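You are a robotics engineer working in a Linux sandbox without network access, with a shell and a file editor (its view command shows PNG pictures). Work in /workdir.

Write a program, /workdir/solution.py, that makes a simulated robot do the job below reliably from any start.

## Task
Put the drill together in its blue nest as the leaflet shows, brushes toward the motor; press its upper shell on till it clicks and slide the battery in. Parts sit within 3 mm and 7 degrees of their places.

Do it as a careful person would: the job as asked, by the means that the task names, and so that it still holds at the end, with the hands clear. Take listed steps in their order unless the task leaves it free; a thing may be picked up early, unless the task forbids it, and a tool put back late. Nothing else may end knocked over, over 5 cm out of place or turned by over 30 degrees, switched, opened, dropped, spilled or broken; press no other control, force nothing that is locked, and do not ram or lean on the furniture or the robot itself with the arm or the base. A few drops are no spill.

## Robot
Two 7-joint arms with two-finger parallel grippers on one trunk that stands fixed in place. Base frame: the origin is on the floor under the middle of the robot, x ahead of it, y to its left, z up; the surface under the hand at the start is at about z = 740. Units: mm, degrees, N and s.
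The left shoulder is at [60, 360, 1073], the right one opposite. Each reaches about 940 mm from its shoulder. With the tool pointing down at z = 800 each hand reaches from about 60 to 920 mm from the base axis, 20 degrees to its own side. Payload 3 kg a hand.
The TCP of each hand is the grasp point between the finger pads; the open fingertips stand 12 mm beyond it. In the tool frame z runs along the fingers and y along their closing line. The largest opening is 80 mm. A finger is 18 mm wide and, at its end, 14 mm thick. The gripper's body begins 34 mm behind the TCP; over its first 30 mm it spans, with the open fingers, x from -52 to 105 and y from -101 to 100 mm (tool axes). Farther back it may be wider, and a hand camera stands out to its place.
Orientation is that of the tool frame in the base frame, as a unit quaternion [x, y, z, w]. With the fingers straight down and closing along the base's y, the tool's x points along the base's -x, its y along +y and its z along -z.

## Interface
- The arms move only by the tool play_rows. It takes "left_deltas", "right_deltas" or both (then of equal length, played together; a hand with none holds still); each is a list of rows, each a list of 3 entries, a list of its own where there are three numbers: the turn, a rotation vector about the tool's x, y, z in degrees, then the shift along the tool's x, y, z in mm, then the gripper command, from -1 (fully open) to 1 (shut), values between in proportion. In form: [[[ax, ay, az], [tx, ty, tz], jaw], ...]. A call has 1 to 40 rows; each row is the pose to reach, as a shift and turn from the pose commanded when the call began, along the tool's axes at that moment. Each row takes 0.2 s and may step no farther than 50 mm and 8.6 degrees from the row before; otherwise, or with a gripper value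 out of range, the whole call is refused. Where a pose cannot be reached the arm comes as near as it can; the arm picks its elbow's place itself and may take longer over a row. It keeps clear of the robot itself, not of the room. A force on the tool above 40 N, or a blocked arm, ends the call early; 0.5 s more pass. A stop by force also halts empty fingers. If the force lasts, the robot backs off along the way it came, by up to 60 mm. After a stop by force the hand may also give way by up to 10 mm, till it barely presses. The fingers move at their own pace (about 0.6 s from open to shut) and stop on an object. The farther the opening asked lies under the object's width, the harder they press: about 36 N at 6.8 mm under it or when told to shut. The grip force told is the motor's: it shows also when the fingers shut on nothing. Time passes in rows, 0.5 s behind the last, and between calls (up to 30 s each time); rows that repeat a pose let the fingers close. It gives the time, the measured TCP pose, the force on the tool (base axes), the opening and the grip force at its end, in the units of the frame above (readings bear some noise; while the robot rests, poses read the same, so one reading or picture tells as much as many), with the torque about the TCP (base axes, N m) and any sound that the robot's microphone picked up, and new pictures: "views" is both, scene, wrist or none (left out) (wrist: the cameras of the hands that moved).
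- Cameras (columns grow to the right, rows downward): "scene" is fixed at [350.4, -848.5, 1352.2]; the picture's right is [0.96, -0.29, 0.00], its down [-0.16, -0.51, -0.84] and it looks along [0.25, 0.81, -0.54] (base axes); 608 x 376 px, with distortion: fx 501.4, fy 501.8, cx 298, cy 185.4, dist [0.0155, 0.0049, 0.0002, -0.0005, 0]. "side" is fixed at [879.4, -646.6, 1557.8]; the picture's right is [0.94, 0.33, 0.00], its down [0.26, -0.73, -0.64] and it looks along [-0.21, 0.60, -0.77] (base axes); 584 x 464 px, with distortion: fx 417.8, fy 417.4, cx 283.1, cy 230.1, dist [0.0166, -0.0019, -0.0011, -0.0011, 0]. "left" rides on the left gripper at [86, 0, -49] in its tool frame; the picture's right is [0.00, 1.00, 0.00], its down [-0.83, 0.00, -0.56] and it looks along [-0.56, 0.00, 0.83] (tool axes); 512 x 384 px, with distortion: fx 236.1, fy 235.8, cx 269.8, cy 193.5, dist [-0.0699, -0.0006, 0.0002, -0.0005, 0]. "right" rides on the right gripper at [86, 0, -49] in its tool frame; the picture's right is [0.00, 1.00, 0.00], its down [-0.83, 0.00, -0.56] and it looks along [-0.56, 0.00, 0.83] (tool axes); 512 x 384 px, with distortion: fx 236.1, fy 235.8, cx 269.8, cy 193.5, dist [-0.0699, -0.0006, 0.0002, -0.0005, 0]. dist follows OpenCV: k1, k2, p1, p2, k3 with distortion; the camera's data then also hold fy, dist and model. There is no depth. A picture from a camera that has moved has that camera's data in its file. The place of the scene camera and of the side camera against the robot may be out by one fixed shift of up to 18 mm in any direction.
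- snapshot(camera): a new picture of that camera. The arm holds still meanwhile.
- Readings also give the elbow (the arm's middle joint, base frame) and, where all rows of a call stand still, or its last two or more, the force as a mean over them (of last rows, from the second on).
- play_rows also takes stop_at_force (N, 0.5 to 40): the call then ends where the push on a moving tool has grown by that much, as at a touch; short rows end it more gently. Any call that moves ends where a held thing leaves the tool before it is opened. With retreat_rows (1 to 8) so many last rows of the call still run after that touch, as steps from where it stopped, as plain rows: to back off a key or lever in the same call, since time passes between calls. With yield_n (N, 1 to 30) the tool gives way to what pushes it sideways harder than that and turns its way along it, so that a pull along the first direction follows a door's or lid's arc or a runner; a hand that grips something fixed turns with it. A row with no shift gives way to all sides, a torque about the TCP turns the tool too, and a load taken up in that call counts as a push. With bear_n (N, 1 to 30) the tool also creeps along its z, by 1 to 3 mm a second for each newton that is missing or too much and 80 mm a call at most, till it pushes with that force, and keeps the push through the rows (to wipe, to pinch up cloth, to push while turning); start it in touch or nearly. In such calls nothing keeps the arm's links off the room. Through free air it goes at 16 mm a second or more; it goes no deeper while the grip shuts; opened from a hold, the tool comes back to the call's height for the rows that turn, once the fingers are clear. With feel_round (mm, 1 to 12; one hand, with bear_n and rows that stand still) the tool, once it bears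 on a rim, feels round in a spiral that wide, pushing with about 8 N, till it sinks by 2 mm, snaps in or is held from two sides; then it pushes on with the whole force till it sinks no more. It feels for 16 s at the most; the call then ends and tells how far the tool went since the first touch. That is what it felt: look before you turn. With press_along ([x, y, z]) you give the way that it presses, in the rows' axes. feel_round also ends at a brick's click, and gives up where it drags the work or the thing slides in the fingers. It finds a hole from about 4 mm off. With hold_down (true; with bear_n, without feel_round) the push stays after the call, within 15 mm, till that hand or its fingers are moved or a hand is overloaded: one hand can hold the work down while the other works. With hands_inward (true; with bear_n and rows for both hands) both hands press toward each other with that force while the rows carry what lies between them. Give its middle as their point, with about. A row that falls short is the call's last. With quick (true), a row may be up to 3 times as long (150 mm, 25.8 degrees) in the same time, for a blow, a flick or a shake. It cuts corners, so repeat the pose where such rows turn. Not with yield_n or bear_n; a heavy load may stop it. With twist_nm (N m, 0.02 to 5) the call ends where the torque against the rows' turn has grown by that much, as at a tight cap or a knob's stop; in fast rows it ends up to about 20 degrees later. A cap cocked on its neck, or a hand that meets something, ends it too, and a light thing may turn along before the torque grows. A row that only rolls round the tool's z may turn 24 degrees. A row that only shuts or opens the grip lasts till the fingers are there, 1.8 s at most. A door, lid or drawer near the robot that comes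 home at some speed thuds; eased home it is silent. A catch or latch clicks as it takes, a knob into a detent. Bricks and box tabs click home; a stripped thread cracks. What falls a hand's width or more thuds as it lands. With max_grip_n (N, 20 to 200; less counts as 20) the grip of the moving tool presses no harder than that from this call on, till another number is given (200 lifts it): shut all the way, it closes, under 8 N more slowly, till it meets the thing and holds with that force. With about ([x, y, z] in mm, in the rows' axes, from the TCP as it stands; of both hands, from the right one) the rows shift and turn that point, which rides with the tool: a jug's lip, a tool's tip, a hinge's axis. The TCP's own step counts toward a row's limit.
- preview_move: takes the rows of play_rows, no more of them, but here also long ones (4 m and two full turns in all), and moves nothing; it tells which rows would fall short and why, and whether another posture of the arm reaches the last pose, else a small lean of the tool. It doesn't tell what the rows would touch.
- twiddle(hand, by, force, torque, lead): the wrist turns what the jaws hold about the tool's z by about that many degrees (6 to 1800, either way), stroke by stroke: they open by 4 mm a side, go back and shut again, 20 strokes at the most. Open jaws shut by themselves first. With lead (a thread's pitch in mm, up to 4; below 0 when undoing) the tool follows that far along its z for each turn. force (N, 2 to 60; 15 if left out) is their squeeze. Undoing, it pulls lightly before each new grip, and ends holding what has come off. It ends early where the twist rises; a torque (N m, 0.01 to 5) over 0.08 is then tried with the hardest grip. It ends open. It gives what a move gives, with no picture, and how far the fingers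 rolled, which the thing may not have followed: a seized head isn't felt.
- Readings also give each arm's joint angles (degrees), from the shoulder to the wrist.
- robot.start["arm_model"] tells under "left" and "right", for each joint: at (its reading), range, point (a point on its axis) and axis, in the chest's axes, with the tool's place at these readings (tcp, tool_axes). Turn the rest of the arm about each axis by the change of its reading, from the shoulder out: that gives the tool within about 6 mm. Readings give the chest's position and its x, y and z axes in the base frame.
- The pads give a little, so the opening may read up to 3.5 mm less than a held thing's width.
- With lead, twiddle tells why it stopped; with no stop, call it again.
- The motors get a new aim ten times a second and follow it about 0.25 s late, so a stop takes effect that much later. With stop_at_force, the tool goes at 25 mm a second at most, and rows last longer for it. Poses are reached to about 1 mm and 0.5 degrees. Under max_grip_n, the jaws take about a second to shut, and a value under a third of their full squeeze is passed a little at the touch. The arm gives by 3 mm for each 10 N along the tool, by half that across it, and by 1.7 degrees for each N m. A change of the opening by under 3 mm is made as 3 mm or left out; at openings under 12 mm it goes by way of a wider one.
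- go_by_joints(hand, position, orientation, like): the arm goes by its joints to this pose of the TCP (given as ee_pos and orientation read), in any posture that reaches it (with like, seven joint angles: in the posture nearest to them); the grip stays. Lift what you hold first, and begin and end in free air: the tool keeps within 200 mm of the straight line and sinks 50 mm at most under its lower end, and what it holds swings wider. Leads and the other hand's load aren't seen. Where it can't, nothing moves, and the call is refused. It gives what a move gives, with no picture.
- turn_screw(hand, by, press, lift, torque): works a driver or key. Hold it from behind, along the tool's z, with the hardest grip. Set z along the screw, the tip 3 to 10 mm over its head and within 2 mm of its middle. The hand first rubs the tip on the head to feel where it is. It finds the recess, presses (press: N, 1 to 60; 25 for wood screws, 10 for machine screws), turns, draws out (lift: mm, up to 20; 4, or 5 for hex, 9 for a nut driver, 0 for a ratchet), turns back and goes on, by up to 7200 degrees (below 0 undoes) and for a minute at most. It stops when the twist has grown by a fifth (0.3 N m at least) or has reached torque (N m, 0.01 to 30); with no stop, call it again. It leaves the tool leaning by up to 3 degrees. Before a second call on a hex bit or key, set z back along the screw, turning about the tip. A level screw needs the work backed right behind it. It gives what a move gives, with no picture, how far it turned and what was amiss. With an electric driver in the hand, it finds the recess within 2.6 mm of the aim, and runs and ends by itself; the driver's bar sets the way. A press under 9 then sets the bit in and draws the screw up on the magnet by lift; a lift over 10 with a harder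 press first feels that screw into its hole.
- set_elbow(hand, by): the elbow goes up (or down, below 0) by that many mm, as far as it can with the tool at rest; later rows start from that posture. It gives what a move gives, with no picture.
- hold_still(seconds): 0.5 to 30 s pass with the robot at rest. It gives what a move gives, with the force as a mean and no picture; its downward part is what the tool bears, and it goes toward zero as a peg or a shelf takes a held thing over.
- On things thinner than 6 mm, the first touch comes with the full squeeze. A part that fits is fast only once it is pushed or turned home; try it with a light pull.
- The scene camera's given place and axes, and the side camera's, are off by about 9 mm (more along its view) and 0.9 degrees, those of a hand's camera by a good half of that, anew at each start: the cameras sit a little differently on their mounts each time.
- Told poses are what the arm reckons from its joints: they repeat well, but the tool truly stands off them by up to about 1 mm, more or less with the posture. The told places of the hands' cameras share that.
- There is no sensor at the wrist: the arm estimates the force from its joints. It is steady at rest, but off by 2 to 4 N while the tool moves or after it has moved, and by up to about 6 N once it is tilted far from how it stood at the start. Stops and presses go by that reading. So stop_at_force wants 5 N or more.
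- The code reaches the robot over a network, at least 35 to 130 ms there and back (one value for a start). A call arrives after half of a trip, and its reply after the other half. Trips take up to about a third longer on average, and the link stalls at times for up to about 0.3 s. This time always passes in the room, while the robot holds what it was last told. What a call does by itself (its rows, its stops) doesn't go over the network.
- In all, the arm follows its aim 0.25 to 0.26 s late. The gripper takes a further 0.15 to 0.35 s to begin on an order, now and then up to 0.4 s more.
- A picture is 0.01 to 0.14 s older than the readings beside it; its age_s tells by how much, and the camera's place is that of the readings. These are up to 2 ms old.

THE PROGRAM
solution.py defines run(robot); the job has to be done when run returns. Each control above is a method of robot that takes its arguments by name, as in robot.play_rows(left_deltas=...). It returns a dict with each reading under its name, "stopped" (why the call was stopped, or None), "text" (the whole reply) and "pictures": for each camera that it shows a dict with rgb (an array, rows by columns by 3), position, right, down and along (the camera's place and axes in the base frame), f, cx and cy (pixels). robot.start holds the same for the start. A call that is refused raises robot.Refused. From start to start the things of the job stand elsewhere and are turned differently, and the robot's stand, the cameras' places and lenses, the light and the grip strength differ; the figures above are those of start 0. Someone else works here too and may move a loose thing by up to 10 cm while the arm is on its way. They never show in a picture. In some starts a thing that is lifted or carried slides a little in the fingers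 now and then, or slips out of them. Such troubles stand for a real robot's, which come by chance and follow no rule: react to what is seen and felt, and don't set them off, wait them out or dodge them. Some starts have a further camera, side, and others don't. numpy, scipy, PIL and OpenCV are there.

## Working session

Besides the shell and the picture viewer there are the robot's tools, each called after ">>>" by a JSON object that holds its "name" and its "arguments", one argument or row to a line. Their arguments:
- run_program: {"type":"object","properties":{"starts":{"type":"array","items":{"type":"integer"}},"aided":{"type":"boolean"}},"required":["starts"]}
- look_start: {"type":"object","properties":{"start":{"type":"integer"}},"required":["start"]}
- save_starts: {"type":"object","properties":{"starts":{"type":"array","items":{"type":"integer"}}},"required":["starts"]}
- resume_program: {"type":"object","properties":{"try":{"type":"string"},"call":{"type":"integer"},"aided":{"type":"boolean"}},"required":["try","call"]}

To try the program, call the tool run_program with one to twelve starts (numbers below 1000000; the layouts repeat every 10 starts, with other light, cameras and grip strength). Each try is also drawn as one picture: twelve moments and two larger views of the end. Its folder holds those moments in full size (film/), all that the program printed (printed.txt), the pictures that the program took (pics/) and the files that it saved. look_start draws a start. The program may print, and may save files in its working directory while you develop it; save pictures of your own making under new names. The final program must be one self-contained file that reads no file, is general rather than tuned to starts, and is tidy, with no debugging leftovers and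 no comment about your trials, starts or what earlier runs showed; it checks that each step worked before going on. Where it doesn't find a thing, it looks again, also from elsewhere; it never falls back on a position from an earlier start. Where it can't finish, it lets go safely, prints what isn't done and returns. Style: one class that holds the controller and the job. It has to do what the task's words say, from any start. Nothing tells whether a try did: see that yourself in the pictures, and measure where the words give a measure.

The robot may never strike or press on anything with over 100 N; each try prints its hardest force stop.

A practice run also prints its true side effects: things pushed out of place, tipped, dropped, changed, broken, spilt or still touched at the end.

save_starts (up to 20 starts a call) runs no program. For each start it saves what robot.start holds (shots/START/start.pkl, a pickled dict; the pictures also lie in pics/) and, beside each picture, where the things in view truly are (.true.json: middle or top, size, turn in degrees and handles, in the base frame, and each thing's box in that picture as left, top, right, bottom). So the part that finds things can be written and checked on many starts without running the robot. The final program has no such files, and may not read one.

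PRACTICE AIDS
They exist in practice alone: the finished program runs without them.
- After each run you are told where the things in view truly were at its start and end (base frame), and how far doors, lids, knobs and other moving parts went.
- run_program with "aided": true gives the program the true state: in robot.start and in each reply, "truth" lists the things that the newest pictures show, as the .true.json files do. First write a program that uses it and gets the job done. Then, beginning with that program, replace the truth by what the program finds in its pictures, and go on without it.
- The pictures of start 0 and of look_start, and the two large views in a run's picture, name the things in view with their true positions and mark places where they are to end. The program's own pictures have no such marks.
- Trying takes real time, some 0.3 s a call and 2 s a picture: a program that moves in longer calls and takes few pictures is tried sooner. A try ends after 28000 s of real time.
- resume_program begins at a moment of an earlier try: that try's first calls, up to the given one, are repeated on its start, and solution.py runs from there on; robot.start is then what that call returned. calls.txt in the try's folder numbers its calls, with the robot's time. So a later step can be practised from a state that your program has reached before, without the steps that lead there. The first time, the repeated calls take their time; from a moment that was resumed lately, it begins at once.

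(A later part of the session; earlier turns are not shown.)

```bash
cd /workdir; sed -n 451,883p src/e_job.py
```

```text
                break
        if best.pose is None:
            raise RuntimeError(f"the {part.kind.name} is not to be found")
        part.pose, part.lost, part.home = best.pose, False, self.fits(part, best.pose)

    def recognise(self, part, views):
        """Fit a part near its believed pose, trying the quarter turns in which it may look alike."""
        scene, alike = self.around(part), part.shape.radius < 20 and is_upright(part.pose)
        atlas = [evidence(view, scene[1:]) for view in views]
        turns = yawed(part.pose[:3, :3], range(0, part.kind.symmetry if alike else 1, 90))
        found = [polish(part.shape, atlas, middle(part), turn, scene, 3, 9) for turn in turns]
        best = max(filter(None, found), key=lambda item: item.score, default=None)
        newest = best and scores(atlas[-1], part.shape, middle(best)[None], best.pose[None, :3, :3]).item()
        trace("recognise", part, found, newest)  # dev
        if not best or best.score < 0.17 - 0.01 * part.tries or newest < 0.03:
            part.lost = True
            raise RuntimeError(f"the {part.kind.name} is not where it was")
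        if part.kind.symmetry < 90 and alike:
            best.pose = centred(part.shape, middle(best), part.pose[:3, :3])
        turned = length(six(inverse(part.pose) @ best.pose)[3:]) > 20
        part.pose = best.pose
        if turned:
            part.lost = len(part.failed) > 1
            raise RuntimeError(f"the {part.kind.name} stands otherwise than it seemed")

    def measure_shell(self, views):
        """Follow the shell, which has some play in its nest."""
        top, seat = (self.lid, self.lid.seat) if self.lid.home else (self.shell, np.eye(4))
        before = self.shell.pose  # dev
        fit = refine(top, views, self.around(top), (1, 1, 0.7, 0.15, 0.15, 0.4))
        frame = top.pose @ inverse(seat)
        self.shell.pose = pose(frame[:3, 3], heading(frame))
        trace("fit", "shell", top, views, fit, self, six(inverse(before) @ self.shell.pose))  # dev
        for part in self.parts:
            if part.home:
                part.pose = self.shell.pose @ part.seat

    def fits(self, part, frame):
        """Whether a pose is that of a part in its place."""
        seat, centre = self.shell.pose @ part.seat, part.shape.middle
        turn = min(length(six(inverse(seat) @ frame @ pose(yaw=spin))[3:]) for spin in range(0, 360, part.kind.symmetry))
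        return length(apply(frame, centre) - apply(seat, centre)) < 2.8 and turn < (13 if part.kind.sags else 8)

    def is_seated(self, part, views):
        """Whether views show a part at its place in the shell."""
        part.pose = self.shell.pose @ part.seat
        seen = thing(part.shape, part.pose)
        fit = refine(seen, views, self.around(part), np.r_[2, 2, 2, 4 - 3.9 * np.array(part.kind.axis or (0, 0, 0))])
        trace("fit", "seated " + part.kind.name, seen, views, fit, self, six(inverse(part.pose) @ seen.pose))  # dev
        return fit[0] > 0.2 and self.fits(part, seen.pose)

    def verify(self, hand, part, views):
        """Make sure that a part is in its place, with a closer look if the views leave a doubt."""
        part.home = self.is_seated(part, views)
        if not part.home:
            views = self.look_round(hand, middle(part), 100)
            self.measure_shell(views)
            part.home = self.is_seated(part, views)
        if not part.home:
            part.lost = True
            raise RuntimeError(f"the {part.kind.name} does not sit in its place")

    # ------------------------------------------------------------ planning

    def grips(self, part, tilt=0):
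        """Ways to hold an upright part: the tool's pose in the part's frame, the width and a weight against it."""
        rise = tip_depth(tilt) - TIP
        return [Record(tool=tool_pose([x, y, z + rise, direction + flip, tilt, 0]), width=width, weight=weight)
                for (x, y, z, direction, width, weight), flip in product(part.kind.grips, (-90, 90))]

    def access(self, hand, part, tool, width):
        """The cost of a tool pose at a part, infinite where it can't be taken, and the opening to use."""
        slack = min(self.slack(hand, tool), self.slack(hand, self.at_cruise(tool)))
        for play in (13, 9, 6) if slack > 0 else ():
            room = self.room(tool, width + play, part, 3) if width + play <= 80 else 0
            if room > 1:
                astray = abs(apply(tool, self.palm.corners)[:, 1] - self.shell.pose[1, 3]).max() - FIELD[1]
                failures = sum(name == hand.name and length(six(inverse(other) @ tool)) < 10
                               for name, other in part.failed)
                return (13 - play + 2 * (3 - room) + max(0, 34 - slack) / 4 + max(0, astray) / 8 + 6 * failures,
                        width + play)
        return np.inf, None

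    def direct_plans(self, part, frame):
        """The ways to take a part from an upright pose straight to its seat, the best first."""
        plans, entry = [], self.shell.pose @ part.seat @ part.kind.entry
        for hand, grip in product(self.hands, self.grips(part)):
            cost, release = self.access(hand, part, entry @ grip.tool, grip.width)
            for spin in range(0, 360, part.kind.symmetry) if release else ():
                start = frame @ pose(yaw=spin)
                price, gap = self.access(hand, part, start @ grip.tool, grip.width)
                if gap:
                    plans.append(Record(cost=cost + price + 6 * grip.weight + (hand.side > 0), part=part, hand=hand,
                                        start=start, reach=grip.tool, gap=gap, grip=grip, goal=entry,
                                        release=release, final=True, base=None))
        return sorted(plans, key=lambda plan: plan.cost)

    def leaning_takes(self, part, frame):
        """Takes of an upright part, from plain to awkward; it lines up with the fingers as they close."""
        for askew in ([(0, 0)], [(0, s * 18) for s in SIDES], [(s * 12, 0) for s in SIDES],
                      [(0, s * 33) for s in SIDES], list(product((-20, 20), (-22, 0, 22))),
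                      list(product((-16, -8, 0, 8, 16), (-42, -33, 33, 42)))):
            yield [Record(cost=abs(tilt) / 4 + 2 * grip.weight, start=frame @ pose(yaw=spin), grip=grip,
                          reach=pivot(grip.tool[:3, 3], yaw=twist) @ grip.tool @ pivot((0, 0, 5), roll=roll),
                          down=part.kind.downs[0])
                   for (roll, twist), tilt, spin in product(askew, (0, 12, -12, 24, -22, 35, 44, 50),
                                                            range(0, 180, max(part.kind.symmetry, 30)))
                   for grip in self.grips(part, tilt)]

    def loose_grips(self, part, frame):
        """Ways to hold a part in any attitude from above, the fingers closing along one of its axes."""
        body, now = part.shape, -frame[2, :3]
        for across in np.r_[np.eye(3), -np.eye(3)][np.tile(abs(now) < 0.72, 2)]:
            down, base = unit(now - across * (across @ now)), pose()
            base[:3, :3] = np.c_[np.cross(across, down), across, down]
            (left, _, top), (right, _, bottom) = np.sort(body.corners @ base[:3, :3], 0)[[0, -1]]
            for tilt, shift, bite in product((0, 12, -12, 24, -24, 35, 44, -44), (0, -0.5, 0.5, -1, 1),
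                                             {min(bite, bottom - top - 1.8) for bite in (7, 12, 0.7 * (bottom - top))}):
                tool = base @ pose(((left + right) / 2 + shift * max((right - left) / 2 - 6, 2), 0,
                                    top + bite - tip_depth(tilt)), tilt=tilt)
                low, high = between_fingers(body, tool)
                tool = tool @ pose((0, (low + high) / 2, 0))
                if high - low > 5 and distance(thing(self.palm, tool), [thing(body, pose())], 3) > 2:
                    yield Record(tool=tool, width=high - low, weight=abs(shift) + 20 / bite + abs(tilt) / 20)

    def tipping_takes(self, part, frame):
        """Takes of a fallen part: first those from which the wrist can stand it up, then those that lay it aside."""
        def takes(downs, askew):
            for grip, down, (level, twist) in product(grips, downs, askew):
                slant, slope = (np.degrees(np.arccos(np.clip(cosine, -1, 1)))
                                for cosine in (grip.tool[:3, 2] @ down, frame[2, :3] @ grip.tool[:3, 1]))
                if slant < (80 if askew == [(0, 0)] else 50) and abs(grip.tool[:3, 1] @ down) < 0.35:
                    reach = grip.tool @ pivot((0, 0, 5), roll=level * (90 - slope)) @ pose(yaw=twist)
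                    yield Record(cost=2 * grip.weight + slant / 10, start=frame, grip=grip, reach=reach, down=down)

        grips = list(self.loose_grips(part, frame))
        yield takes(part.kind.downs[:1], [(0, 0)])
        for askew in ([(0, 0)], [(1, 0)], [(1, -18), (1, 18)], [(1, -35), (1, 35)]):
            yield takes(part.kind.downs[1:5], askew)

    def free_spots(self, part):
        """Places with room about them to set a part down, the handiest first."""
        handy = np.array([520, 0, TABLE])
        spots = grid(handy, (100, 260), 20)
        room = self.elbow_room(spots, part, part.shape.radius + 35) - part.shape.radius
        order = np.argsort(length(spots - handy) - 8 * room)
        return list(spots[order[room[order] > 5][:8]])

    def stands(self, part):
        """Flat tops of loose parts, high enough for the hand to lie over while it sets a small part down."""
        return [(apply(base.pose, spot), base)
                for base, spot in ((self.lid, (16, 0, 24)), (self.lid, (15, -60, 24)), (self.battery, (0, -17.5, 48)))
                if part.shape.radius < 35 and not base.lost and is_upright(base.pose)]

    def landings(self, part, take, spots):
        """Poses, with their stands, in which a take may set a part down with the hand clear of the table."""
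        turn = levelling(take.start[:3, :3] @ take.down) @ take.start[:3, :3]
        droop = (apply(take.grip.tool, self.palm.corners) @ take.down).max() - (part.shape.corners @ take.down).max()
        return ((standing(part.shape, spot, pose(yaw=yaw)[:3, :3] @ turn), base)
                for spot, base in spots if spot[2] - droop > TABLE + 6 for yaw in (0, 45, -45, 90, -90, 135, -135, 180))

    def relay_plans(self, part, frame, batches=None):
        """Ways to bring a part from a pose to one from which the work can go on."""
        def serves(plan, goal):
            if self.access(plan.hand, part, goal @ plan.grip.tool, plan.grip.width)[0] > 8:
                return False
            if is_upright(goal):
                return any(onward.cost < 25 for onward in self.direct_plans(part, goal))
            return any(self.relay_plans(part, goal, 1))

        fallen = frame[2, 2] < 0.8
        spots = [(spot, None) for spot in self.free_spots(part)]
        spots = spots[:4] + self.stands(part) if fallen else spots
        for takes in islice((self.tipping_takes if fallen else self.leaning_takes)(part, frame), batches):
            plans = []
            for take, hand in product([take for take in takes if any(self.landings(part, take, spots))], self.hands):
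                wide = max(take.grip.width, 2 * max(np.abs(between_fingers(part.shape, take.reach))))
                cost, gap = self.access(hand, part, take.start @ take.reach, wide)
                if gap:
                    plans.append(Record(**dict(vars(take), cost=take.cost + cost), part=part, hand=hand, gap=gap,
                                        final=False))
            for plan in sorted(plans, key=lambda plan: plan.cost)[:60 if fallen else 5]:
                for goal, base in islice((pair for pair in self.landings(part, plan, spots) if serves(plan, pair[0])), 3):
                    yield Record(**vars(plan), goal=goal, base=base)

    def in_reach(self, plan):
        """Whether the robot says that the arm can follow a plan."""
        hand, take, put = plan.hand, plan.start @ plan.reach, plan.goal @ plan.grip.tool
        self.prepare(hand)
        way = [hand.aim, self.at_cruise(take), take, self.at_cruise(take), self.at_cruise(put), put]
        reply = self.robot.preview_move(**self.rows(hand, self.path(hand, way, 250, 30)[:40]))
        if "short" in reply["text"]: trace("note", "preview", hand.name, self.stance(hand, take), self.stance(hand, put), reply["text"][:200])  # dev
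        return "fall short" not in reply["text"]

    def choose_plan(self, part):
        """The next move toward seating a part, which may be to clear a neighbour out of the way."""
        direct = self.direct_plans(part, part.pose)[:4] if part.pose[2, 2] > 0.8 else []
        own = [direct, islice(self.relay_plans(part, part.pose), 24)]
        loose = [other for other in self.parts if other is not part and not other.home and not other.lost]
        near = [other for other in loose if distance(part, [other], 60) < 60]
        near.sort(key=lambda other: distance(part, [other], 60))
        doubtful = None
        for plan in chain(*(own if is_upright(part.pose) else own[::-1]),
                          *(islice(self.relay_plans(other, other.pose), 24) for other in near)):
            if self.in_reach(plan):
                return plan
            doubtful = doubtful or plan
        if not doubtful:
            part.lost = True
            raise RuntimeError(f"there is no way to take the {part.kind.name}")
        return doubtful

    # ------------------------------------------------------------ handling

    def pick(self, plan):
        part, hand = plan.part, plan.hand
        part.pose, hand.gap = plan.start, plan.gap
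        views = [self.overlook(hand, part.pose @ plan.reach, middle(part))]
        self.recognise(part, views)
        tool = part.pose @ plan.reach
        views.append(self.move(hand, self.at_cruise(tool), raised(tool, summit(part) + 22 - tool[2, 3]), look=True))
        self.recognise(part, views)
        if not self.feel(hand, part.pose @ plan.reach, 5, look=True):
            raise RuntimeError(f"the fingers met something on the way to the {part.kind.name}")
        views.append(self.view(hand))
        self.recognise(part, views)
        up, axis = abs(part.pose[2, :3]), np.array(part.kind.axis or (0, 0, 0))
        fit = refine(part, views, self.around(part), np.r_[2 - 1.3 * up, 0.1 + 4 * up * (1 - axis)])
        trace("fit", "before grip", part, views[1:], fit, self, six(inverse(self.tool(hand)) @ part.pose @ plan.reach))  # dev
        place = (part.pose @ plan.reach)[:3, 3]
        self.settle(hand, np.zeros(3), place, 1.2)
        self.set_gap(hand, 0)
        part.width = self.read(hand, "finger_gap")
        if not plan.grip.width - 4 < part.width < (plan.grip.width + 2 if plan.final else plan.gap - 2):
            part.lost = True
            self.set_gap(hand, plan.gap)
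            raise RuntimeError(f"the fingers did not close on the {part.kind.name}")
        part.hold = pose(apply(inverse(self.tool(hand)), place) * (1, 0, 1)) @ inverse(plan.grip.tool)
        hand.load = part
        self.move(hand, raised(hand.aim, 15), step=5)

    def inspect_hold(self, hand, view):
        """See where the held part sits between the pads, and whether it has slid down."""
        part = hand.load
        part.pose, drops = view.tool @ part.hold, np.arange(-1, 8, 0.5)
        match = scores(evidence(view), part.shape, middle(part) - np.outer(drops, (0, 0, 1)),
                       part.pose[None, :3, :3]).ravel()
        slid = match.max() > match[drops < 1.5].max() + 0.06
        seen = thing(part.shape, raised(part.pose, -drops[match.argmax()] * slid))
        fit = refine(seen, [view], self.around(part), np.r_[0.5 * abs(part.hold[1, :3]) + (0, 0, 2), 0.3, 0.3, 0.5])
        shift = six(inverse(view.tool) @ seen.pose @ inverse(part.hold))
        trace("fit", "in hand" + " SLID" * int(slid), seen, [view], fit, self, shift)  # dev
        part.hold = pose((0, 0.6 * shift[1], shift[2] * slid)) @ part.hold
        view.near.append(thing(part.shape, view.tool @ part.hold))

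    def let_go(self, hand, gap, way=UP):
        """Take back the push along a way, open the fingers and rise; returns the view from before rising."""
        self.move(hand, pose(way * ((self.tool(hand) - hand.aim)[:3, 3] @ way)) @ hand.aim)
        part, hand.load = hand.load, None
        part.pose = self.tool(hand) @ part.hold
        self.set_gap(hand, max(gap, 13), look=True)
        view = self.view(hand)
        self.move(hand, raised(hand.aim, 28), step=7)
        return view

    def set_down(self, hand, goal):
        part, tool = hand.load, goal @ inverse(hand.load.hold)
        self.travel(hand, raised(tool, 10))
        self.feel(hand, raised(tool, -3), 1.2, 6)
        self.let_go(hand, part.width + 7)
        part.pose = goal

    def push_in(self, hand, goal):
        """Push the held part along its last straight stretch; tells whether it got to the goal."""
        part = hand.load
        way = goal[:3, :3] @ -unit(part.kind.back)

        def rest():
            return (goal[:3, 3] - apply(self.tool(hand), part.hold[:3, 3])) @ way

        self.move(hand, goal @ pose(part.kind.back) @ inverse(part.hold))
        self.settle(hand, part.hold[:3, 3], goal[:3, 3], 0.4, way)
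        trace("note", "over", six(inverse(goal) @ self.tool(hand) @ part.hold))  # dev
        beyond = 5 if part is self.battery else 1.5 * (part.kind.entry[2, 3] == 0)
        self.feel(hand, pose(way * (rest() + beyond)) @ hand.aim, 1.2, 9)
        trace("note", "down", part.kind.name, six(inverse(goal) @ self.tool(hand) @ part.hold))  # dev
        if part is self.battery and rest() < 20:
            self.feel(hand, pose(way * (rest() + 7)) @ hand.aim, 1.2, 20)
            trace("note", "slid", six(inverse(goal) @ self.tool(hand) @ part.hold))  # dev
        if rest() < (1 if part is self.battery else 5):
            return True
        self.move(hand, pose(way * (rest() - length(part.kind.back))) @ hand.aim, step=5)
        return False

    def seat(self, plan):
        """Bring the held part to its place, trying a little aside where it catches, and let go of it."""
        part, hand = plan.part, plan.hand

        def entry():
            return self.shell.pose @ part.seat @ part.kind.entry

        def hover():
            return raised(entry() @ pose(part.kind.back) @ inverse(part.hold), 3)

        views = [self.overlook(hand, hover(), entry()[:3, 3])]
        self.inspect_hold(hand, views[0])
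        self.measure_shell(views)
        self.move(hand, self.at_cruise(hover()))
        for sidestep in SIDESTEPS:
            views.append(self.move(hand, hover(), step=20, look=True))
            self.inspect_hold(hand, views[-1])
            self.measure_shell(views)
            if self.push_in(hand, entry() @ pose(1.1 * np.insert(sidestep, abs(part.kind.back).argmax(), 0))):
                break
            views = []
        else:
            raise RuntimeError(f"the {part.kind.name} does not go in")
        if part is self.lid:
            self.feel(hand, raised(hand.aim, -16), 0.8, 28)
        views = [self.let_go(hand, plan.release, entry()[:3, :3] @ unit(part.kind.back))]
        self.verify(hand, part, views + [self.overlook(hand, hand.aim, middle(part))])

    def press_lid(self):
        """Press on the upper shell with shut fingers till its catch is heard."""
        hand = self.hands[0]
        for point in ((10, -35), (0, 0), (19, -85)):
            if not self.latched:
                tool = self.lid.pose @ tool_pose([*point, 24 + TIP + 6, 90, 0, 0])
                hand.gap = 0.0
                self.travel(hand, tool)
                self.feel(hand, raised(tool, -20), 0.8, 32)
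                self.move(hand, raised(tool, 20))
        if not self.latched:
            raise RuntimeError("the upper shell does not click")

    def right_up(self, part):
        """Jolts leave a part that sags leaning out of the wall: tip it back with the back of a finger."""
        frame = self.shell.pose @ part.seat
        starts = [frame @ tool_pose([3, part.shape.high[1] + 19, 17 + TIP, flip, 0, 0]) for flip in (0, 180)]
        hand, start = max(product(self.hands, starts), key=lambda pair: self.slack(*pair))
        hand.gap = 0.0
        self.measure_shell([self.travel(hand, raised(start, 20), look=True)])
        start = self.shell.pose @ part.seat @ inverse(frame) @ start
        self.settle(hand, np.zeros(3), raised(start, 20)[:3, 3], 0.6)
        if self.feel(hand, raised(hand.aim, start[2, 3] - self.tool(hand)[2, 3]), 2):
            start = hand.aim
            self.feel(hand, pose(-8.5 * frame[:3, 1]) @ start, 0.5, 6)
            trace("note", "righted", six(inverse(frame) @ self.tool(hand)))  # dev
            self.move(hand, start, step=1)
        self.move(hand, raised(hand.aim, 25), step=7)

    # ------------------------------------------------------------ the steps

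    def advance(self, part):
        """Make one move toward seating a part."""
        if part.lost:
            self.relocate(part)
        if part.home:
            return
        for base in (self.lid, self.battery):
            if base.lost and not is_upright(part.pose):
                self.relocate(base)
        plan = self.choose_plan(part)
        trace("plan", plan, self)  # dev
        hand, plain = plan.hand, is_upright(plan.start)
        if plan.base:
            self.recognise(plan.base, self.look_round(hand, middle(plan.base), 130, 2))
        if plan.final and (part is self.lid or part is self.battery):
            views = self.look_round(hand, middle(self.shell), 115)
            self.measure_shell(views)
            for inner in self.parts[:-2] if part is self.lid else []:
                self.verify(hand, inner, views)
        try:
            self.pick(plan)
            if plan.final:
                self.seat(plan)
            else:
                self.set_down(hand, plan.goal)
                plan.part.lost = not plain
        except (RuntimeError, self.robot.Refused):
            plan.part.failed.append((hand.name, plan.start @ plan.reach))
            if hand.load:
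                self.put_back(hand, plan.start @ plan.reach @ hand.load.hold if not plan.final else plan.start)
            raise

    def put_back(self, hand, frame):
        """Set the held part down where it came from or, failing that, gently on what is beneath it."""
        try:
            self.set_down(hand, frame)
        except (RuntimeError, self.robot.Refused):
            if hand.load:
                hand.load.lost = True
                self.feel(hand, raised(hand.aim, TABLE + TIP - hand.aim[2, 3]), 3, 6)
                self.let_go(hand, hand.load.width + 10)

    def attempt(self, step, *arguments):
        """Take a step; tells whether it went without a setback."""
        try:
            step(*arguments)
        except (RuntimeError, self.robot.Refused) as trouble:
            print(f"Setback: {trouble}.")
            return False
        return True

    def assemble(self):
        if not any(self.attempt(self.survey) for _ in range(2)):
            return
        while part := next((part for part in self.parts if not part.home), None):
            if not part.tries: trace("checkpoint", self)  # dev
            part.tries += 1
            if part.tries > 14:
                return
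            self.attempt(self.advance, part)
            if self.lid.home and not any(self.attempt(self.press_lid) for _ in range(2)):
                return
        trace("checkpoint", self)  # dev
        for part in reversed(self.parts):
            if part.kind.sags:
                self.attempt(self.right_up, part)
        self.attempt(self.press_lid)

    def run(self):
        self.assemble()
        trace("checkpoint", self)  # dev
        for hand in self.hands:
            any(self.attempt(self.park, hand) for _ in range(2))
        undone = [f"the {part.kind.name} is not in its place" for part in self.parts if not part.home]
        undone += ["the upper shell has not clicked"] * (self.lid.home and not self.latched)
        print("Not done: " + "; ".join(undone) + "." if undone else "The drill is together.")


def run(robot):
    DrillJob(robot).run()
```

```bash
cd /workdir; cat src/a_geom.py src/b_models.py
```

```text
"""Assemble the cordless drill in its nest.

Every part is a small model of convex solids. The hand cameras find the parts by
fitting these models to their pictures; the same models serve to plan free grips.
Lengths are in mm, angles in degrees, poses are 4 x 4 matrices.
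"""
from itertools import chain, islice, product
from types import SimpleNamespace as Record

import cv2
import numpy as np
from scipy.spatial import ConvexHull
from scipy.spatial.transform import Rotation

TABLE = 740.0


# ---------------------------------------------------------------- poses

def pose(position=(0, 0, 0), yaw=0.0, tilt=0.0, roll=0.0):
    frame = np.eye(4)
    frame[:3, :3] = Rotation.from_euler("ZYX", [yaw, tilt, roll], degrees=True).as_matrix()
    frame[:3, 3] = position
    return frame


def nudge(step):
    """The pose of a shift and a rotation vector, given as six numbers."""
    frame = np.eye(4)
    frame[:3, :3] = Rotation.from_rotvec(np.array(step[3:], float), degrees=True).as_matrix()
    frame[:3, 3] = step[:3]
    return frame


def raised(frame, height):
    return pose((0, 0, height)) @ frame


def pivot(point, **angles):
    """A turn about a point."""
    return pose(point, **angles) @ pose(np.negative(point))


def six(frame):
    return np.r_[frame[:3, 3], Rotation.from_matrix(frame[:3, :3]).as_rotvec(degrees=True)]


def inverse(frame):
    return np.linalg.inv(frame)


def apply(frame, points):
    return np.asarray(points) @ frame[:3, :3].T + frame[:3, 3]


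def heading(frame):
    return np.degrees(np.arctan2(frame[1, 0], frame[0, 0]))


def wrap(angle):
    return (angle + 180) % 360 - 180


def length(vectors):
    return np.linalg.norm(vectors, axis=-1)


def unit(vectors):
    return vectors / (length(vectors)[..., None] + 1e-9)


def dot(a, b):
    return (a * b).sum(-1)


# ---------------------------------------------------------------- solids

def span(limits):
    return (-limits, limits) if np.isscalar(limits) else limits


def block(material, x, y, z, bevel=0.0, foot=0.0, corner=0.0):
    """A box with bevelled top and foot edges; with a corner radius they are rounded instead."""
    (x0, x1), (y0, y1), (z0, z1) = sorted(span(x)), sorted(span(y)), z
    arc = np.linspace(0, np.pi / 2, 5 if corner else 2)
    levels = [(z + way * size * (1 - np.sin(a)), size * (1 - np.cos(a)))
              for z, way, size in ((z0, 1, foot), (z1, -1, bevel)) for a in (arc if size else arc[:1])]
    points = []
    for (height, inset), (cx, sx), (cy, sy) in product(levels, ((x0, -1), (x1, 1)), ((y0, -1), (y1, 1))):
        radius = max(corner - inset, 0)
        for a in arc if corner else arc[:1]:
            points.append([cx - sx * (inset + radius - radius * np.cos(a)),
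                           cy - sy * (inset + radius - radius * np.sin(a)), height])
    return material, np.array(points, float)


def drum(material, frame, *profile):
    """A body turned about the x axis of the frame, from (x, radius) pairs."""
    turns = np.arange(24) * np.pi / 12
    points = [[x, r * np.cos(a), r * np.sin(a)] for x, r in profile for a in turns]
    return material, apply(frame, points)


def placed(frame, solids):
    return [(material, apply(frame, points)) for material, points in solids]


def face_samples(triangles, step):
    """Evenly strewn points on triangles, and the triangle of each."""
    areas = length(np.cross(triangles[:, 1] - triangles[:, 0], triangles[:, 2] - triangles[:, 0])) / 2
    count = max(4, int(areas.sum() / step ** 2))
    order = np.arange(count) + 0.5
    owner = np.searchsorted(np.cumsum(areas), order / count * areas.sum())
    a, b = np.sqrt(order * 0.7548777 % 1), order * 0.5698403 % 1
    shares = np.stack([1 - a, a * (1 - b), a * b], 1)
    return (triangles[owner] * shares[..., None]).sum(1), owner, areas.sum() / count


def shape(solids, step=1.5):
    """Planes, edge samples and face samples of a union of convex solids."""
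    planes, spheres, edges, faces = [], [], [], []
    for material, points in solids:
        hull = ConvexHull(points)
        centre = (points.min(0) + points.max(0)) / 2
        spheres.append([*centre, length(points - centre).max()])
        planes.append(np.unique(hull.equations.round(5) + 0.0, axis=0))
        normals = hull.equations[:, :3]
        for i, k in product(range(len(normals)), range(3)):
            j = hull.neighbors[i, k]
            a, b = points[np.delete(hull.simplices[i], k)]
            size = length(b - a)
            if j > i and normals[i] @ normals[j] < 0.9999 and size > 0.4 * step:
                count = max(1, round(size / step))
                edges += [np.r_[a + (b - a) * (n + 0.5) / count, (b - a) / size, normals[i], normals[j], size / count]
                          for n in range(count)]
        spots, owner, area = face_samples(points[hull.simplices], 1.4 * step)
        faces.append(np.c_[spots, normals[owner], np.full((len(spots), 2), [area, MATERIAL[material]])])
    corners = np.concatenate([points for _, points in solids])
    counts = np.array([len(p) for p in planes])
    body = Record(planes=np.concatenate(planes), count=counts, first=np.cumsum(counts) - counts,
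                  spheres=np.array(spheres), solids=[points for _, points in solids],
                  material=np.array([MATERIAL[material] for material, _ in solids]),
                  corners=corners[ConvexHull(corners).vertices], low=corners.min(0), high=corners.max(0),
                  templates={})
    body.middle = (body.low + body.high) / 2
    body.radius = length(corners - body.middle).max()
    edges, faces = np.array(edges), np.concatenate(faces)
    body.edges = edges[clearance(body, edges[:, :3]) > -0.02]
    body.faces = faces[clearance(body, faces[:, :3] + 0.02 * faces[:, 3:6]) > 0]
    body.points = np.r_[body.edges[:, :3], body.faces[:, :3]]
    return body


def clearance(body, points):
    """How far points (in its frame) lie outside a shape, at least; negative inside."""
    heights = points @ body.planes[:, :3].T + body.planes[:, 3]
    return np.maximum.reduceat(heights, body.first, axis=1).min(1)


def toppled(body, down):
    """The direction, in its frame, that points down once a shape has fallen toward down and lies still."""
    planes = ConvexHull(body.corners).equations
    depths = -(planes[:, :3] @ np.average(body.faces[:, :3], 0, body.faces[:, 6]) + planes[:, 3])
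    for _ in range(5):
        down = planes[(planes[:, :3] @ down / depths).argmax(), :3]
    return down


def levelling(down):
    """The least turn that makes a direction point straight down."""
    return Rotation.align_vectors([[0, 0, -1]], [down])[0].as_matrix()


def centred(body, place, turn):
    frame = np.eye(4)
    frame[:3, :3], frame[:3, 3] = turn, place - turn @ body.middle
    return frame


def standing(body, spot, turn):
    """The pose of a shape that rests on a surface with its middle over a spot."""
    frame = centred(body, spot, turn)
    return raised(frame, spot[2] - apply(frame, body.corners)[:, 2].min())


def thing(body, frame):
    return Record(shape=body, pose=frame, lost=False)


def middle(item):
    return apply(item.pose, item.shape.middle)


def summit(item):
    return apply(item.pose, item.shape.corners)[:, 2].max()


def distance(item, others, most):
    """How far a thing stays from others, at least; no more than most is told."""
    body = item.shape
    frames = inverse(item.pose) @ np.array([other.pose for other in others])
    middles = dot(frames[:, :3, :3], np.array([other.shape.middle for other in others])[:, None]) + frames[:, :3, 3]
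    for other, frame, gap in zip(others, frames, clearance(body, middles)):
        if gap < other.shape.radius + most:
            heights = (body.planes[:, :3] @ apply(frame, other.shape.corners).T).min(1) + body.planes[:, 3]
            if np.maximum.reduceat(heights, body.first).min() < most:
                points = apply(frame, other.shape.points)
                for axis in (2, 0, 1):
                    points = points[(points[:, axis] > body.low[axis] - most) & (points[:, axis] < body.high[axis] + most)]
                most = clearance(body, points).min(initial=most)
    return most


def cast(scene, eye, targets):
    """First hits of the rays from eye to targets: share of the way, material and normal."""
    rays = targets - eye
    ways = unit(rays)
    share = np.full(len(rays), np.inf)
    material, normal = np.full(len(rays), -1), np.zeros_like(rays)
    for item in scene:
        body, turn = item.shape, item.pose[:3, :3]
        origin = (eye - item.pose[:3, 3]) @ turn
        spheres = body.spheres[:, :3] - origin
        least = np.sqrt(np.maximum(dot(spheres, spheres) - body.spheres[:, 3] ** 2, 0))
        ray, solid = np.nonzero(ways @ (turn @ spheres.T) >= np.where(least > 0, least, -np.inf))
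        if not len(ray):
            continue
        counts = body.count[solid]
        first = np.cumsum(counts) - counts
        plane = np.arange(counts.sum()) + np.repeat(body.first[solid] - first, counts)
        slope = np.einsum("ij,ij->i", np.repeat((rays @ turn)[ray], counts, 0), body.planes[plane, :3])
        meet = -(body.planes[:, :3] @ origin + body.planes[:, 3])[plane] / np.where(slope == 0, 1e-9, slope)
        entries = np.where(slope < 0, meet, -1)
        enter = np.maximum.reduceat(entries, first)
        face = np.maximum.reduceat(plane * (entries == np.repeat(enter, counts)), first)
        hits = np.flatnonzero((enter > 0) & (enter < share[ray])
                              & (enter < np.minimum.reduceat(np.where(slope < 0, 1e9, meet), first)))
        hits = hits[np.argsort(-enter[hits])]
        share[ray[hits]], material[ray[hits]] = enter[hits], body.material[solid[hits]]
        normal[ray[hits]] = body.planes[face[hits], :3] @ turn.T
    return share, material, normal


# ---------------------------------------------------------------- models

# Colour of each material against the table's, and how much darker its upright faces are.
PALETTE = {
    "table": (0.94, 0.94, 0.94, 0.2), "paper": (1.12, 1.12, 1.1, 0.1), "plate": (0.4, 0.5, 0.65, 0.2),
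    "rim": (0.62, 0.55, 0.76, 0.6), "floor": (0.3, 0.26, 0.36, 0.2), "purple": (0.74, 0.66, 0.88, 0.35),
    "black": (0.3, 0.3, 0.3, 0.3), "steel": (0.78, 0.78, 0.78, 0.33), "grey": (0.8, 0.8, 0.83, 0.4),
    "white": (1.2, 1.2, 1.2, 0.4), "cream": (1.1, 1.08, 1.02, 0.4), "brown": (0.4, 0.34, 0.27, 0.2),
    "lens": (1.05, 1.0, 0.75, 0.2), "yellow": (1.1, 0.95, 0.34, 0.4), "brass": (0.8, 0.64, 0.31, 0.25),
    "gold": (0.83, 0.68, 0.37, 0.25), "orange": (1.1, 0.76, 0.33, 0.35), "copper": (0.67, 0.34, 0.14, 0.25),
    "red": (0.95, 0.31, 0.28, 0.4), "green": (0.34, 0.58, 0.39, 0.4), "blue": (0.38, 0.47, 0.78, 0.35),
}
MATERIAL = {name: index for index, name in enumerate(PALETTE)}
COLOURS = np.array(list(PALETTE.values()))

# The shell's frame lies on the table under the middle of the barrel, x toward the filter.
HANDLE = pose((4, 0, 0), 10)
RIM = 30.0
SIDES = (-1, 1)


def wall(x, y, top=RIM):
    return [block("rim", x, y, (9, top))]


def pocket(x, y, a, b, top):
    return [solid for s in SIDES for solid in
            wall((x + s * a, x + s * (a - 1.1)), (y - b, y + b), top)
            + wall((x - a + 1.1, x + a - 1.1), (y + s * b, y + s * (b - 1.1)), top)]


def bend(x, y, first, last):
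    return [("rim", np.array([(x + r * np.cos(a), y + r * np.sin(a), z) for r, n in ((7, 5), (4, 2))
                              for a in np.radians(np.linspace(first, last, n)) for z in (12, RIM)]))]


def notched(*stations):
    """Stretches of wall between stations with their heights: full and notched by turns."""
    return [(pair, 19.2 if i % 2 else RIM) for i, pair in enumerate(zip(stations, stations[1:]))]


def lower_shell():
    barrel = [block("floor", 68, 25, (6, 9))] + wall((67.9, 70.9), 21) + wall((36, 63.9), (-28, -25))
    barrel += pocket(61.8, 0, 5.5, 17.5, 26.6)
    for x, top in notched(-63.9, -50, -32, 63.9):
        barrel += wall(x, (25, 28), top)
    for x, top in notched(-63.9, -59, -43, -19):
        barrel += wall(x, (-28, -25), top)
    handle = [block("floor", 22, (-149, -20), (6, 9.05))]
    for y, top in notched(-30, -32.4, -42.4, -52.4, -64.4, -144.2):
        handle += wall((-25, -22), y, top)
    for y, top in notched(-38, -127.8, -143):
        handle += wall((22, 25), y, top)
    for y, a, b in ((-58.4, 15.5, 15.5), (-81.9, 9, 9), (-97.15, 15.5, 6.76), (-109.85, 15.5, 7)):
        handle += pocket(0, y, a, b, 23.4)
    for s in SIDES:
        barrel += wall((-70.9, -67.9), (16.5 * s, 21 * s)) + pocket(40.9, 15.5 * s, 8.5, 8, 25.4)
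        barrel += bend(63.9, 21 * s, 0, 90 * s) + bend(-63.9, 21 * s, 180, 180 - 90 * s)
        for x, y in ((-20.6, 22.85), (-2.6, 20.3), (23.4, 20.3)):
            barrel += wall((x - 1.6, x + 1.6), (y * s, 25 * s), RIM - 0.05)
        handle += bend(18 * s, -144.2, 90 * s - 90, 3 * s - 90)
    body = shape(barrel + placed(HANDLE, handle), 3)
    body.edges = body.edges[(body.edges[:, [8, 11]].max(1) > 0.9) & (body.edges[:, 2] > 15)]
    return body


def upper_shell():
    vents = [block("black", (x - 1.1, x + 1.1), 11.8, (20, 24.1)) for x in (36, 42, 48, 54)]
    handle = [block("purple", 24.9, (-151, 0), (0, 23.98), 11.3, corner=7),
              block("black", 10.9, (-137.9, -49.4), (20, 24.1), corner=10.8)]
    return [block("purple", 70.8, 27.9, (0, 24), 11.3, corner=7),
            block("black", (-52, -2.1), 9.9, (20, 24.1))] + vents + placed(HANDLE, handle)


def wall_part(material, half, outer):
    """A part whose flanges straddle the shell's wall; its y points out of the shell."""
    return [block(material, half, (-4.35, outer), (0.4, 21), 1.3)] + [
        block(material, half + 2.9, (1.95 * s, 4.3 * s), (0.4, 9.6)) for s in SIDES]


def motor():
    axis = pose((0, 0, 18.1))
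    return [drum("steel", axis, (-21.3, 16.8), (-20.3, 17.8), (19.9, 17.8), (20.9, 16.8)),
            drum("black", axis, (-9.1, 17.9), (8.7, 17.9)), drum("steel", axis, (-23.7, 3.7), (-19, 3.7)),
            drum("copper", axis, (19, 14.9), (21, 14.9)), drum("copper", axis, (20, 6.6), (35.3, 6.6)),
            drum("steel", axis, (36.5, 8.3), (43.8, 8.3))]


def gear_unit():
    axis = pose((0, 0, 20.7))
    return [drum("steel", axis, (13.9, 17.1), (18, 20.6), (59.9, 20.6), (60.9, 19.6)),
            drum("steel", axis, (-5, 16.1), (18, 16.1)), drum("black", axis, (55, 5.5), (61, 5.5)),
            drum("black", axis, (-20.1, 19.1), (-19.1, 20.1), (1, 20.1), (2, 19.1)),
            drum("black", axis, (-25, 15), (-15, 15)),
            drum("black", axis, (-52.8, 15.7), (-49.8, 18.7), (-21.8, 18.7)),
            drum("steel", axis, (-56, 9), (-52.3, 14)), drum("steel", axis, (-62.6, 3), (-55, 4))]


def kind(name, solids, seats, grips, symmetry=360, axis=None, topples=True, flip=None, grey_top=None,
         sags=False, entry=0.0, back=None):
    """A sort of part. A grip is (x, y, z of the TCP, closing direction, width, weight against it).

    It looks the same after a turn by symmetry about its z, and after any turn about its axis.
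    It has the same shape when turned over about flip; then a saturation under grey_top may tell its top.
    One that sags leans out of its place.
    The hand brings it from back, if given, else from above, to entry over its seat.
    """
    body = shape(solids)
    if body.radius > 40:
        body = shape(solids, 3)
    ways = np.array([(1, 0, 0), (0, 1, 0), (-1, 0, 0), (0, -1, 0), (0, 0, 1)] * topples, float)
    back = back or (0, 0, max(RIM + 5 - seats[0][2, 3] - entry, 14))
    return Record(name=name, shape=body, seats=seats, grips=grips, symmetry=symmetry, axis=axis, flip=flip,
                  grey_top=grey_top, sags=sags,
                  downs=[np.array([0, 0, -1.0])] + [toppled(body, way) for way in ways],
                  entry=pose((0, 0, entry)), back=np.array(back, float))


def kinds():
    """The parts in the leaflet's order; seats are poses in the shell's frame."""
    upright = pose(tilt=-90)
    return [
        kind("brush holder",
             [block("brass", 6, 5.5, (0, 24), 0.6, 1), block("black", 2.8, (0, 7.7), (8.3, 15.9)),
              block("black", 2.9, (-0.9, 5.1), (20, 24.1))],
             [pose((40.9, 15.5 * s, 18), 90 + 90 * s) for s in SIDES],
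             [(0, 0, 26, 0, 12, 0), (0, 0, 28.5, 90, 11, 3)], flip=(0, 1, 0), grey_top=0.48),
        kind("dust filter",
             [block("cream", 3.5, 15, (0, 26), 0.8, 1)]
             + [block("brown", 3.55, (y - 1.85, y + 1.85), (4.2, 21.8)) for y in range(-10, 11, 5)],
             [pose((61.8, 0, 17))], [(0, 0, 27, 90, 30, 0), (0, 0, 29.5, 0, 7, 2)], 180, flip=(0, 1, 0)),
        kind("reversing lever", wall_part("yellow", 4.45, 11.3),
             [HANDLE @ pose((-23.5, -37.4, 19.2), 90)],
             [(0, 3.5, 23.8, 0, 9, 0), (0, 3.5, 23.8, 90, 15.6, 1)], sags=True),
        kind("work light",
             wall_part("white", 7.5, 6.4) + [drum("lens", pose((0, 0, 12), 90), (5, 4.5), (6.9, 4.5))],
             [pose((-51, -26.5, 19.2), 180)], [(0, 1, 23.8, 90, 11, 0), (0, 1, 23.8, 0, 15, 1)]),
        kind("speed slide",
             wall_part("red", 8.5, 6.4) + [block("red", (x - 0.5, x + 0.5), (5, 7), (6, 18)) for x in (-4, 0, 4)],
             [pose((-41, 26.5, 19.2))], [(0, 1, 23.8, 90, 11, 0), (0, 1, 23.8, 0, 17, 1)]),
        kind("belt clip", wall_part("steel", 7, 7.4) + [block("steel", (-29.8, 6.8), (5.6, 7.5), (7.2, 19.6))],
             [HANDLE @ pose((23.5, -135.4, 19.2), -90)],
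             [(0, 1.5, 23.8, 90, 12, 0), (0, -4.5, 23.8, 0, 14, 3)], sags=True),
        kind("motor", motor(), [pose((11, 0, 11.9))], [(0, 0, 27, 90, 36, 0), (10, 0, 21, 0, 67.5, 3)],
             axis=(1, 0, 0), topples=False, entry=3.7),
        kind("gear unit", gear_unit(), [pose((-75.3, 0, 9.3))], [(-10, 0, 23.2, 90, 40, 0), (-35, 0, 23.2, 90, 37.4, 3)],
             axis=(1, 0, 0), topples=False),
        kind("terminal block",
             [block("grey", 13, 4.5, (0, 30), 1, 1)]
             + [block("gold", (4.55 * s, 9.45 * s), 4.6, (12.2, 30.05)) for s in SIDES],
             [HANDLE @ pose((0, -109.85, 14.4))], [(0, 0, 30, 90, 9, 0), (0, 0, 30, 0, 26, 1)], 180),
        kind("control board",
             [block("green", 13, 4.2, (0, 32), 0.7, 1)]
             + [block(material, (2.65 * s, 9.35 * s), 4.35, z) for s in SIDES
                for material, z in (("black", (13, 24.6)), ("steel", (24.6, 29.3)))],
             [HANDLE @ pose((0, -97.15, 14))], [(0, 3.5, 30.5, 0, 26, 0), (0, 0, 30.5, 90, 8.6, 1)], 180),
        kind("capacitor",
             [drum("blue", upright, (0, 6.45), (29.4, 6.45), (30, 5.85)),
              drum("steel", upright, (28, 5.15), (30.1, 5.15))],
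             [HANDLE @ pose((0, -81.9, 14.4))], [(0, 1.5, 30.3, 0, 13, 0)], 15, axis=(0, 0, 1),
             flip=(0, 1, 0), grey_top=0.2),
        kind("trigger switch",
             [block("black", 12.95, 12.95, (0, 32), 0.6, 1.2), block("orange", (-28, -12), 5.55, (10.7, 21.5)),
              block("orange", (-36.9, -27), 12.9, (8.1, 24.9))],
             [HANDLE @ pose((0, -58.4, 14))], [(0, 0, 37.6, 0, 26, 1), (0, 0, 30.5, 90, 26, 0)], flip=(1, 0, 0)),
        kind("upper shell", upper_shell(), [pose((0, 0, RIM))],
             [(*apply(HANDLE, (0, -85, 14.5)), 10, 50, 0), (-36, 0, 14.5, 90, 56, 3)], topples=False),
        kind("battery",
             [block("orange", 24.8, (-35.1, 0), (0, 48), 5, 5, 5.1), block("black", 16.9, (-2, 31.5), (9.2, 39.1)),
              block("black", 16.8, (-27.5, -7.9), (45, 48.1))]
             + [block("gold", (3.85 * s, 10.1 * s), (18.4, 27.7), (35, 39.2)) for s in SIDES],
             [HANDLE @ pose((0, -151.5, 6))], [(0, -17.5, 32, 0, 50, 0)], entry=0.6, back=(0, -35, 0)),
    ]


def nest_plate():
    """The blue plate with its label, chuck rest and pegs, in the shell's frame."""
    spots = [pose((x, y, 0)) for x, y in ((-31.5, -33), (52, -33), (76, 0), (50, 33), (-14, 33))]
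    spots += [HANDLE @ pose((30 * s, y, 0)) for s in SIDES for y in (-90.3, -114.4)]
    body = shape([block("plate", (-143.6, 86.4), (-189.5, 43.5), (0, 6)),
                  block("paper", (-126.9, -42.9), (-148, -123.8), (5, 6.5)),
                  block("paper", (-125.7, -111.7), 12, (5, 11))]
                 + [solid for spot in spots for solid in placed(spot, [block("steel", 3.6, 3.6, (5, 23))])], 3)
    body.edges = body.edges[(body.edges[:, 2] < 12) & (abs(body.edges[:, 5]) < 0.5)]
    return body


def nest_sketch():
    """Plate and shell as they look from afar."""
    return shape([block("plate", (-143.6, 86.4), (-189.5, 43.5), (0, 6)), block("rim", 70.8, 27.9, (6, RIM))]
                 + placed(HANDLE, [block("rim", 24.9, (-151, 0), (6, RIM - 0.05))]), 5)


def leaflet():
    """A tent card; its x runs from the foot of the printed face to the back."""
    return shape([("paper", np.array([(x, 212 * s, z) for s in SIDES
                                      for x, z in ((0, 0), (0, 7), (185, 268), (195, 0))], float))], 6)


CARD_FACE = pose((0, 0, 7), tilt=-56)


def hand_parts():
    """In the tool's frame: the gripper's body with its camera, and the finger on the side of +y."""
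    body = [("white", np.array([(a * x, b * 101, z) for x, z in ((21, -34), (33, -64), (33, -115))
                                for a in SIDES for b in SIDES], float)),
            block("black", (-54, 0), 20, (-88, -43)), block("black", (0, 80), 12, (-88, -56)),
            block("black", (72, 109), 20, (-88, -44)), block("white", 46, 92, (-165, -110)),
            block("white", 70, 70, (-290, -165))]
    knuckle = np.array([(9 * s, y, z) for s in SIDES for y, z in
                        ((0, 0), (14, 0), (0, -36), (27, -22), (27, -36))], float)
    return shape(body, 8), shape([block("black", 9, (0, 14), (-6, 11.5)), ("white", knuckle)], 3)
```

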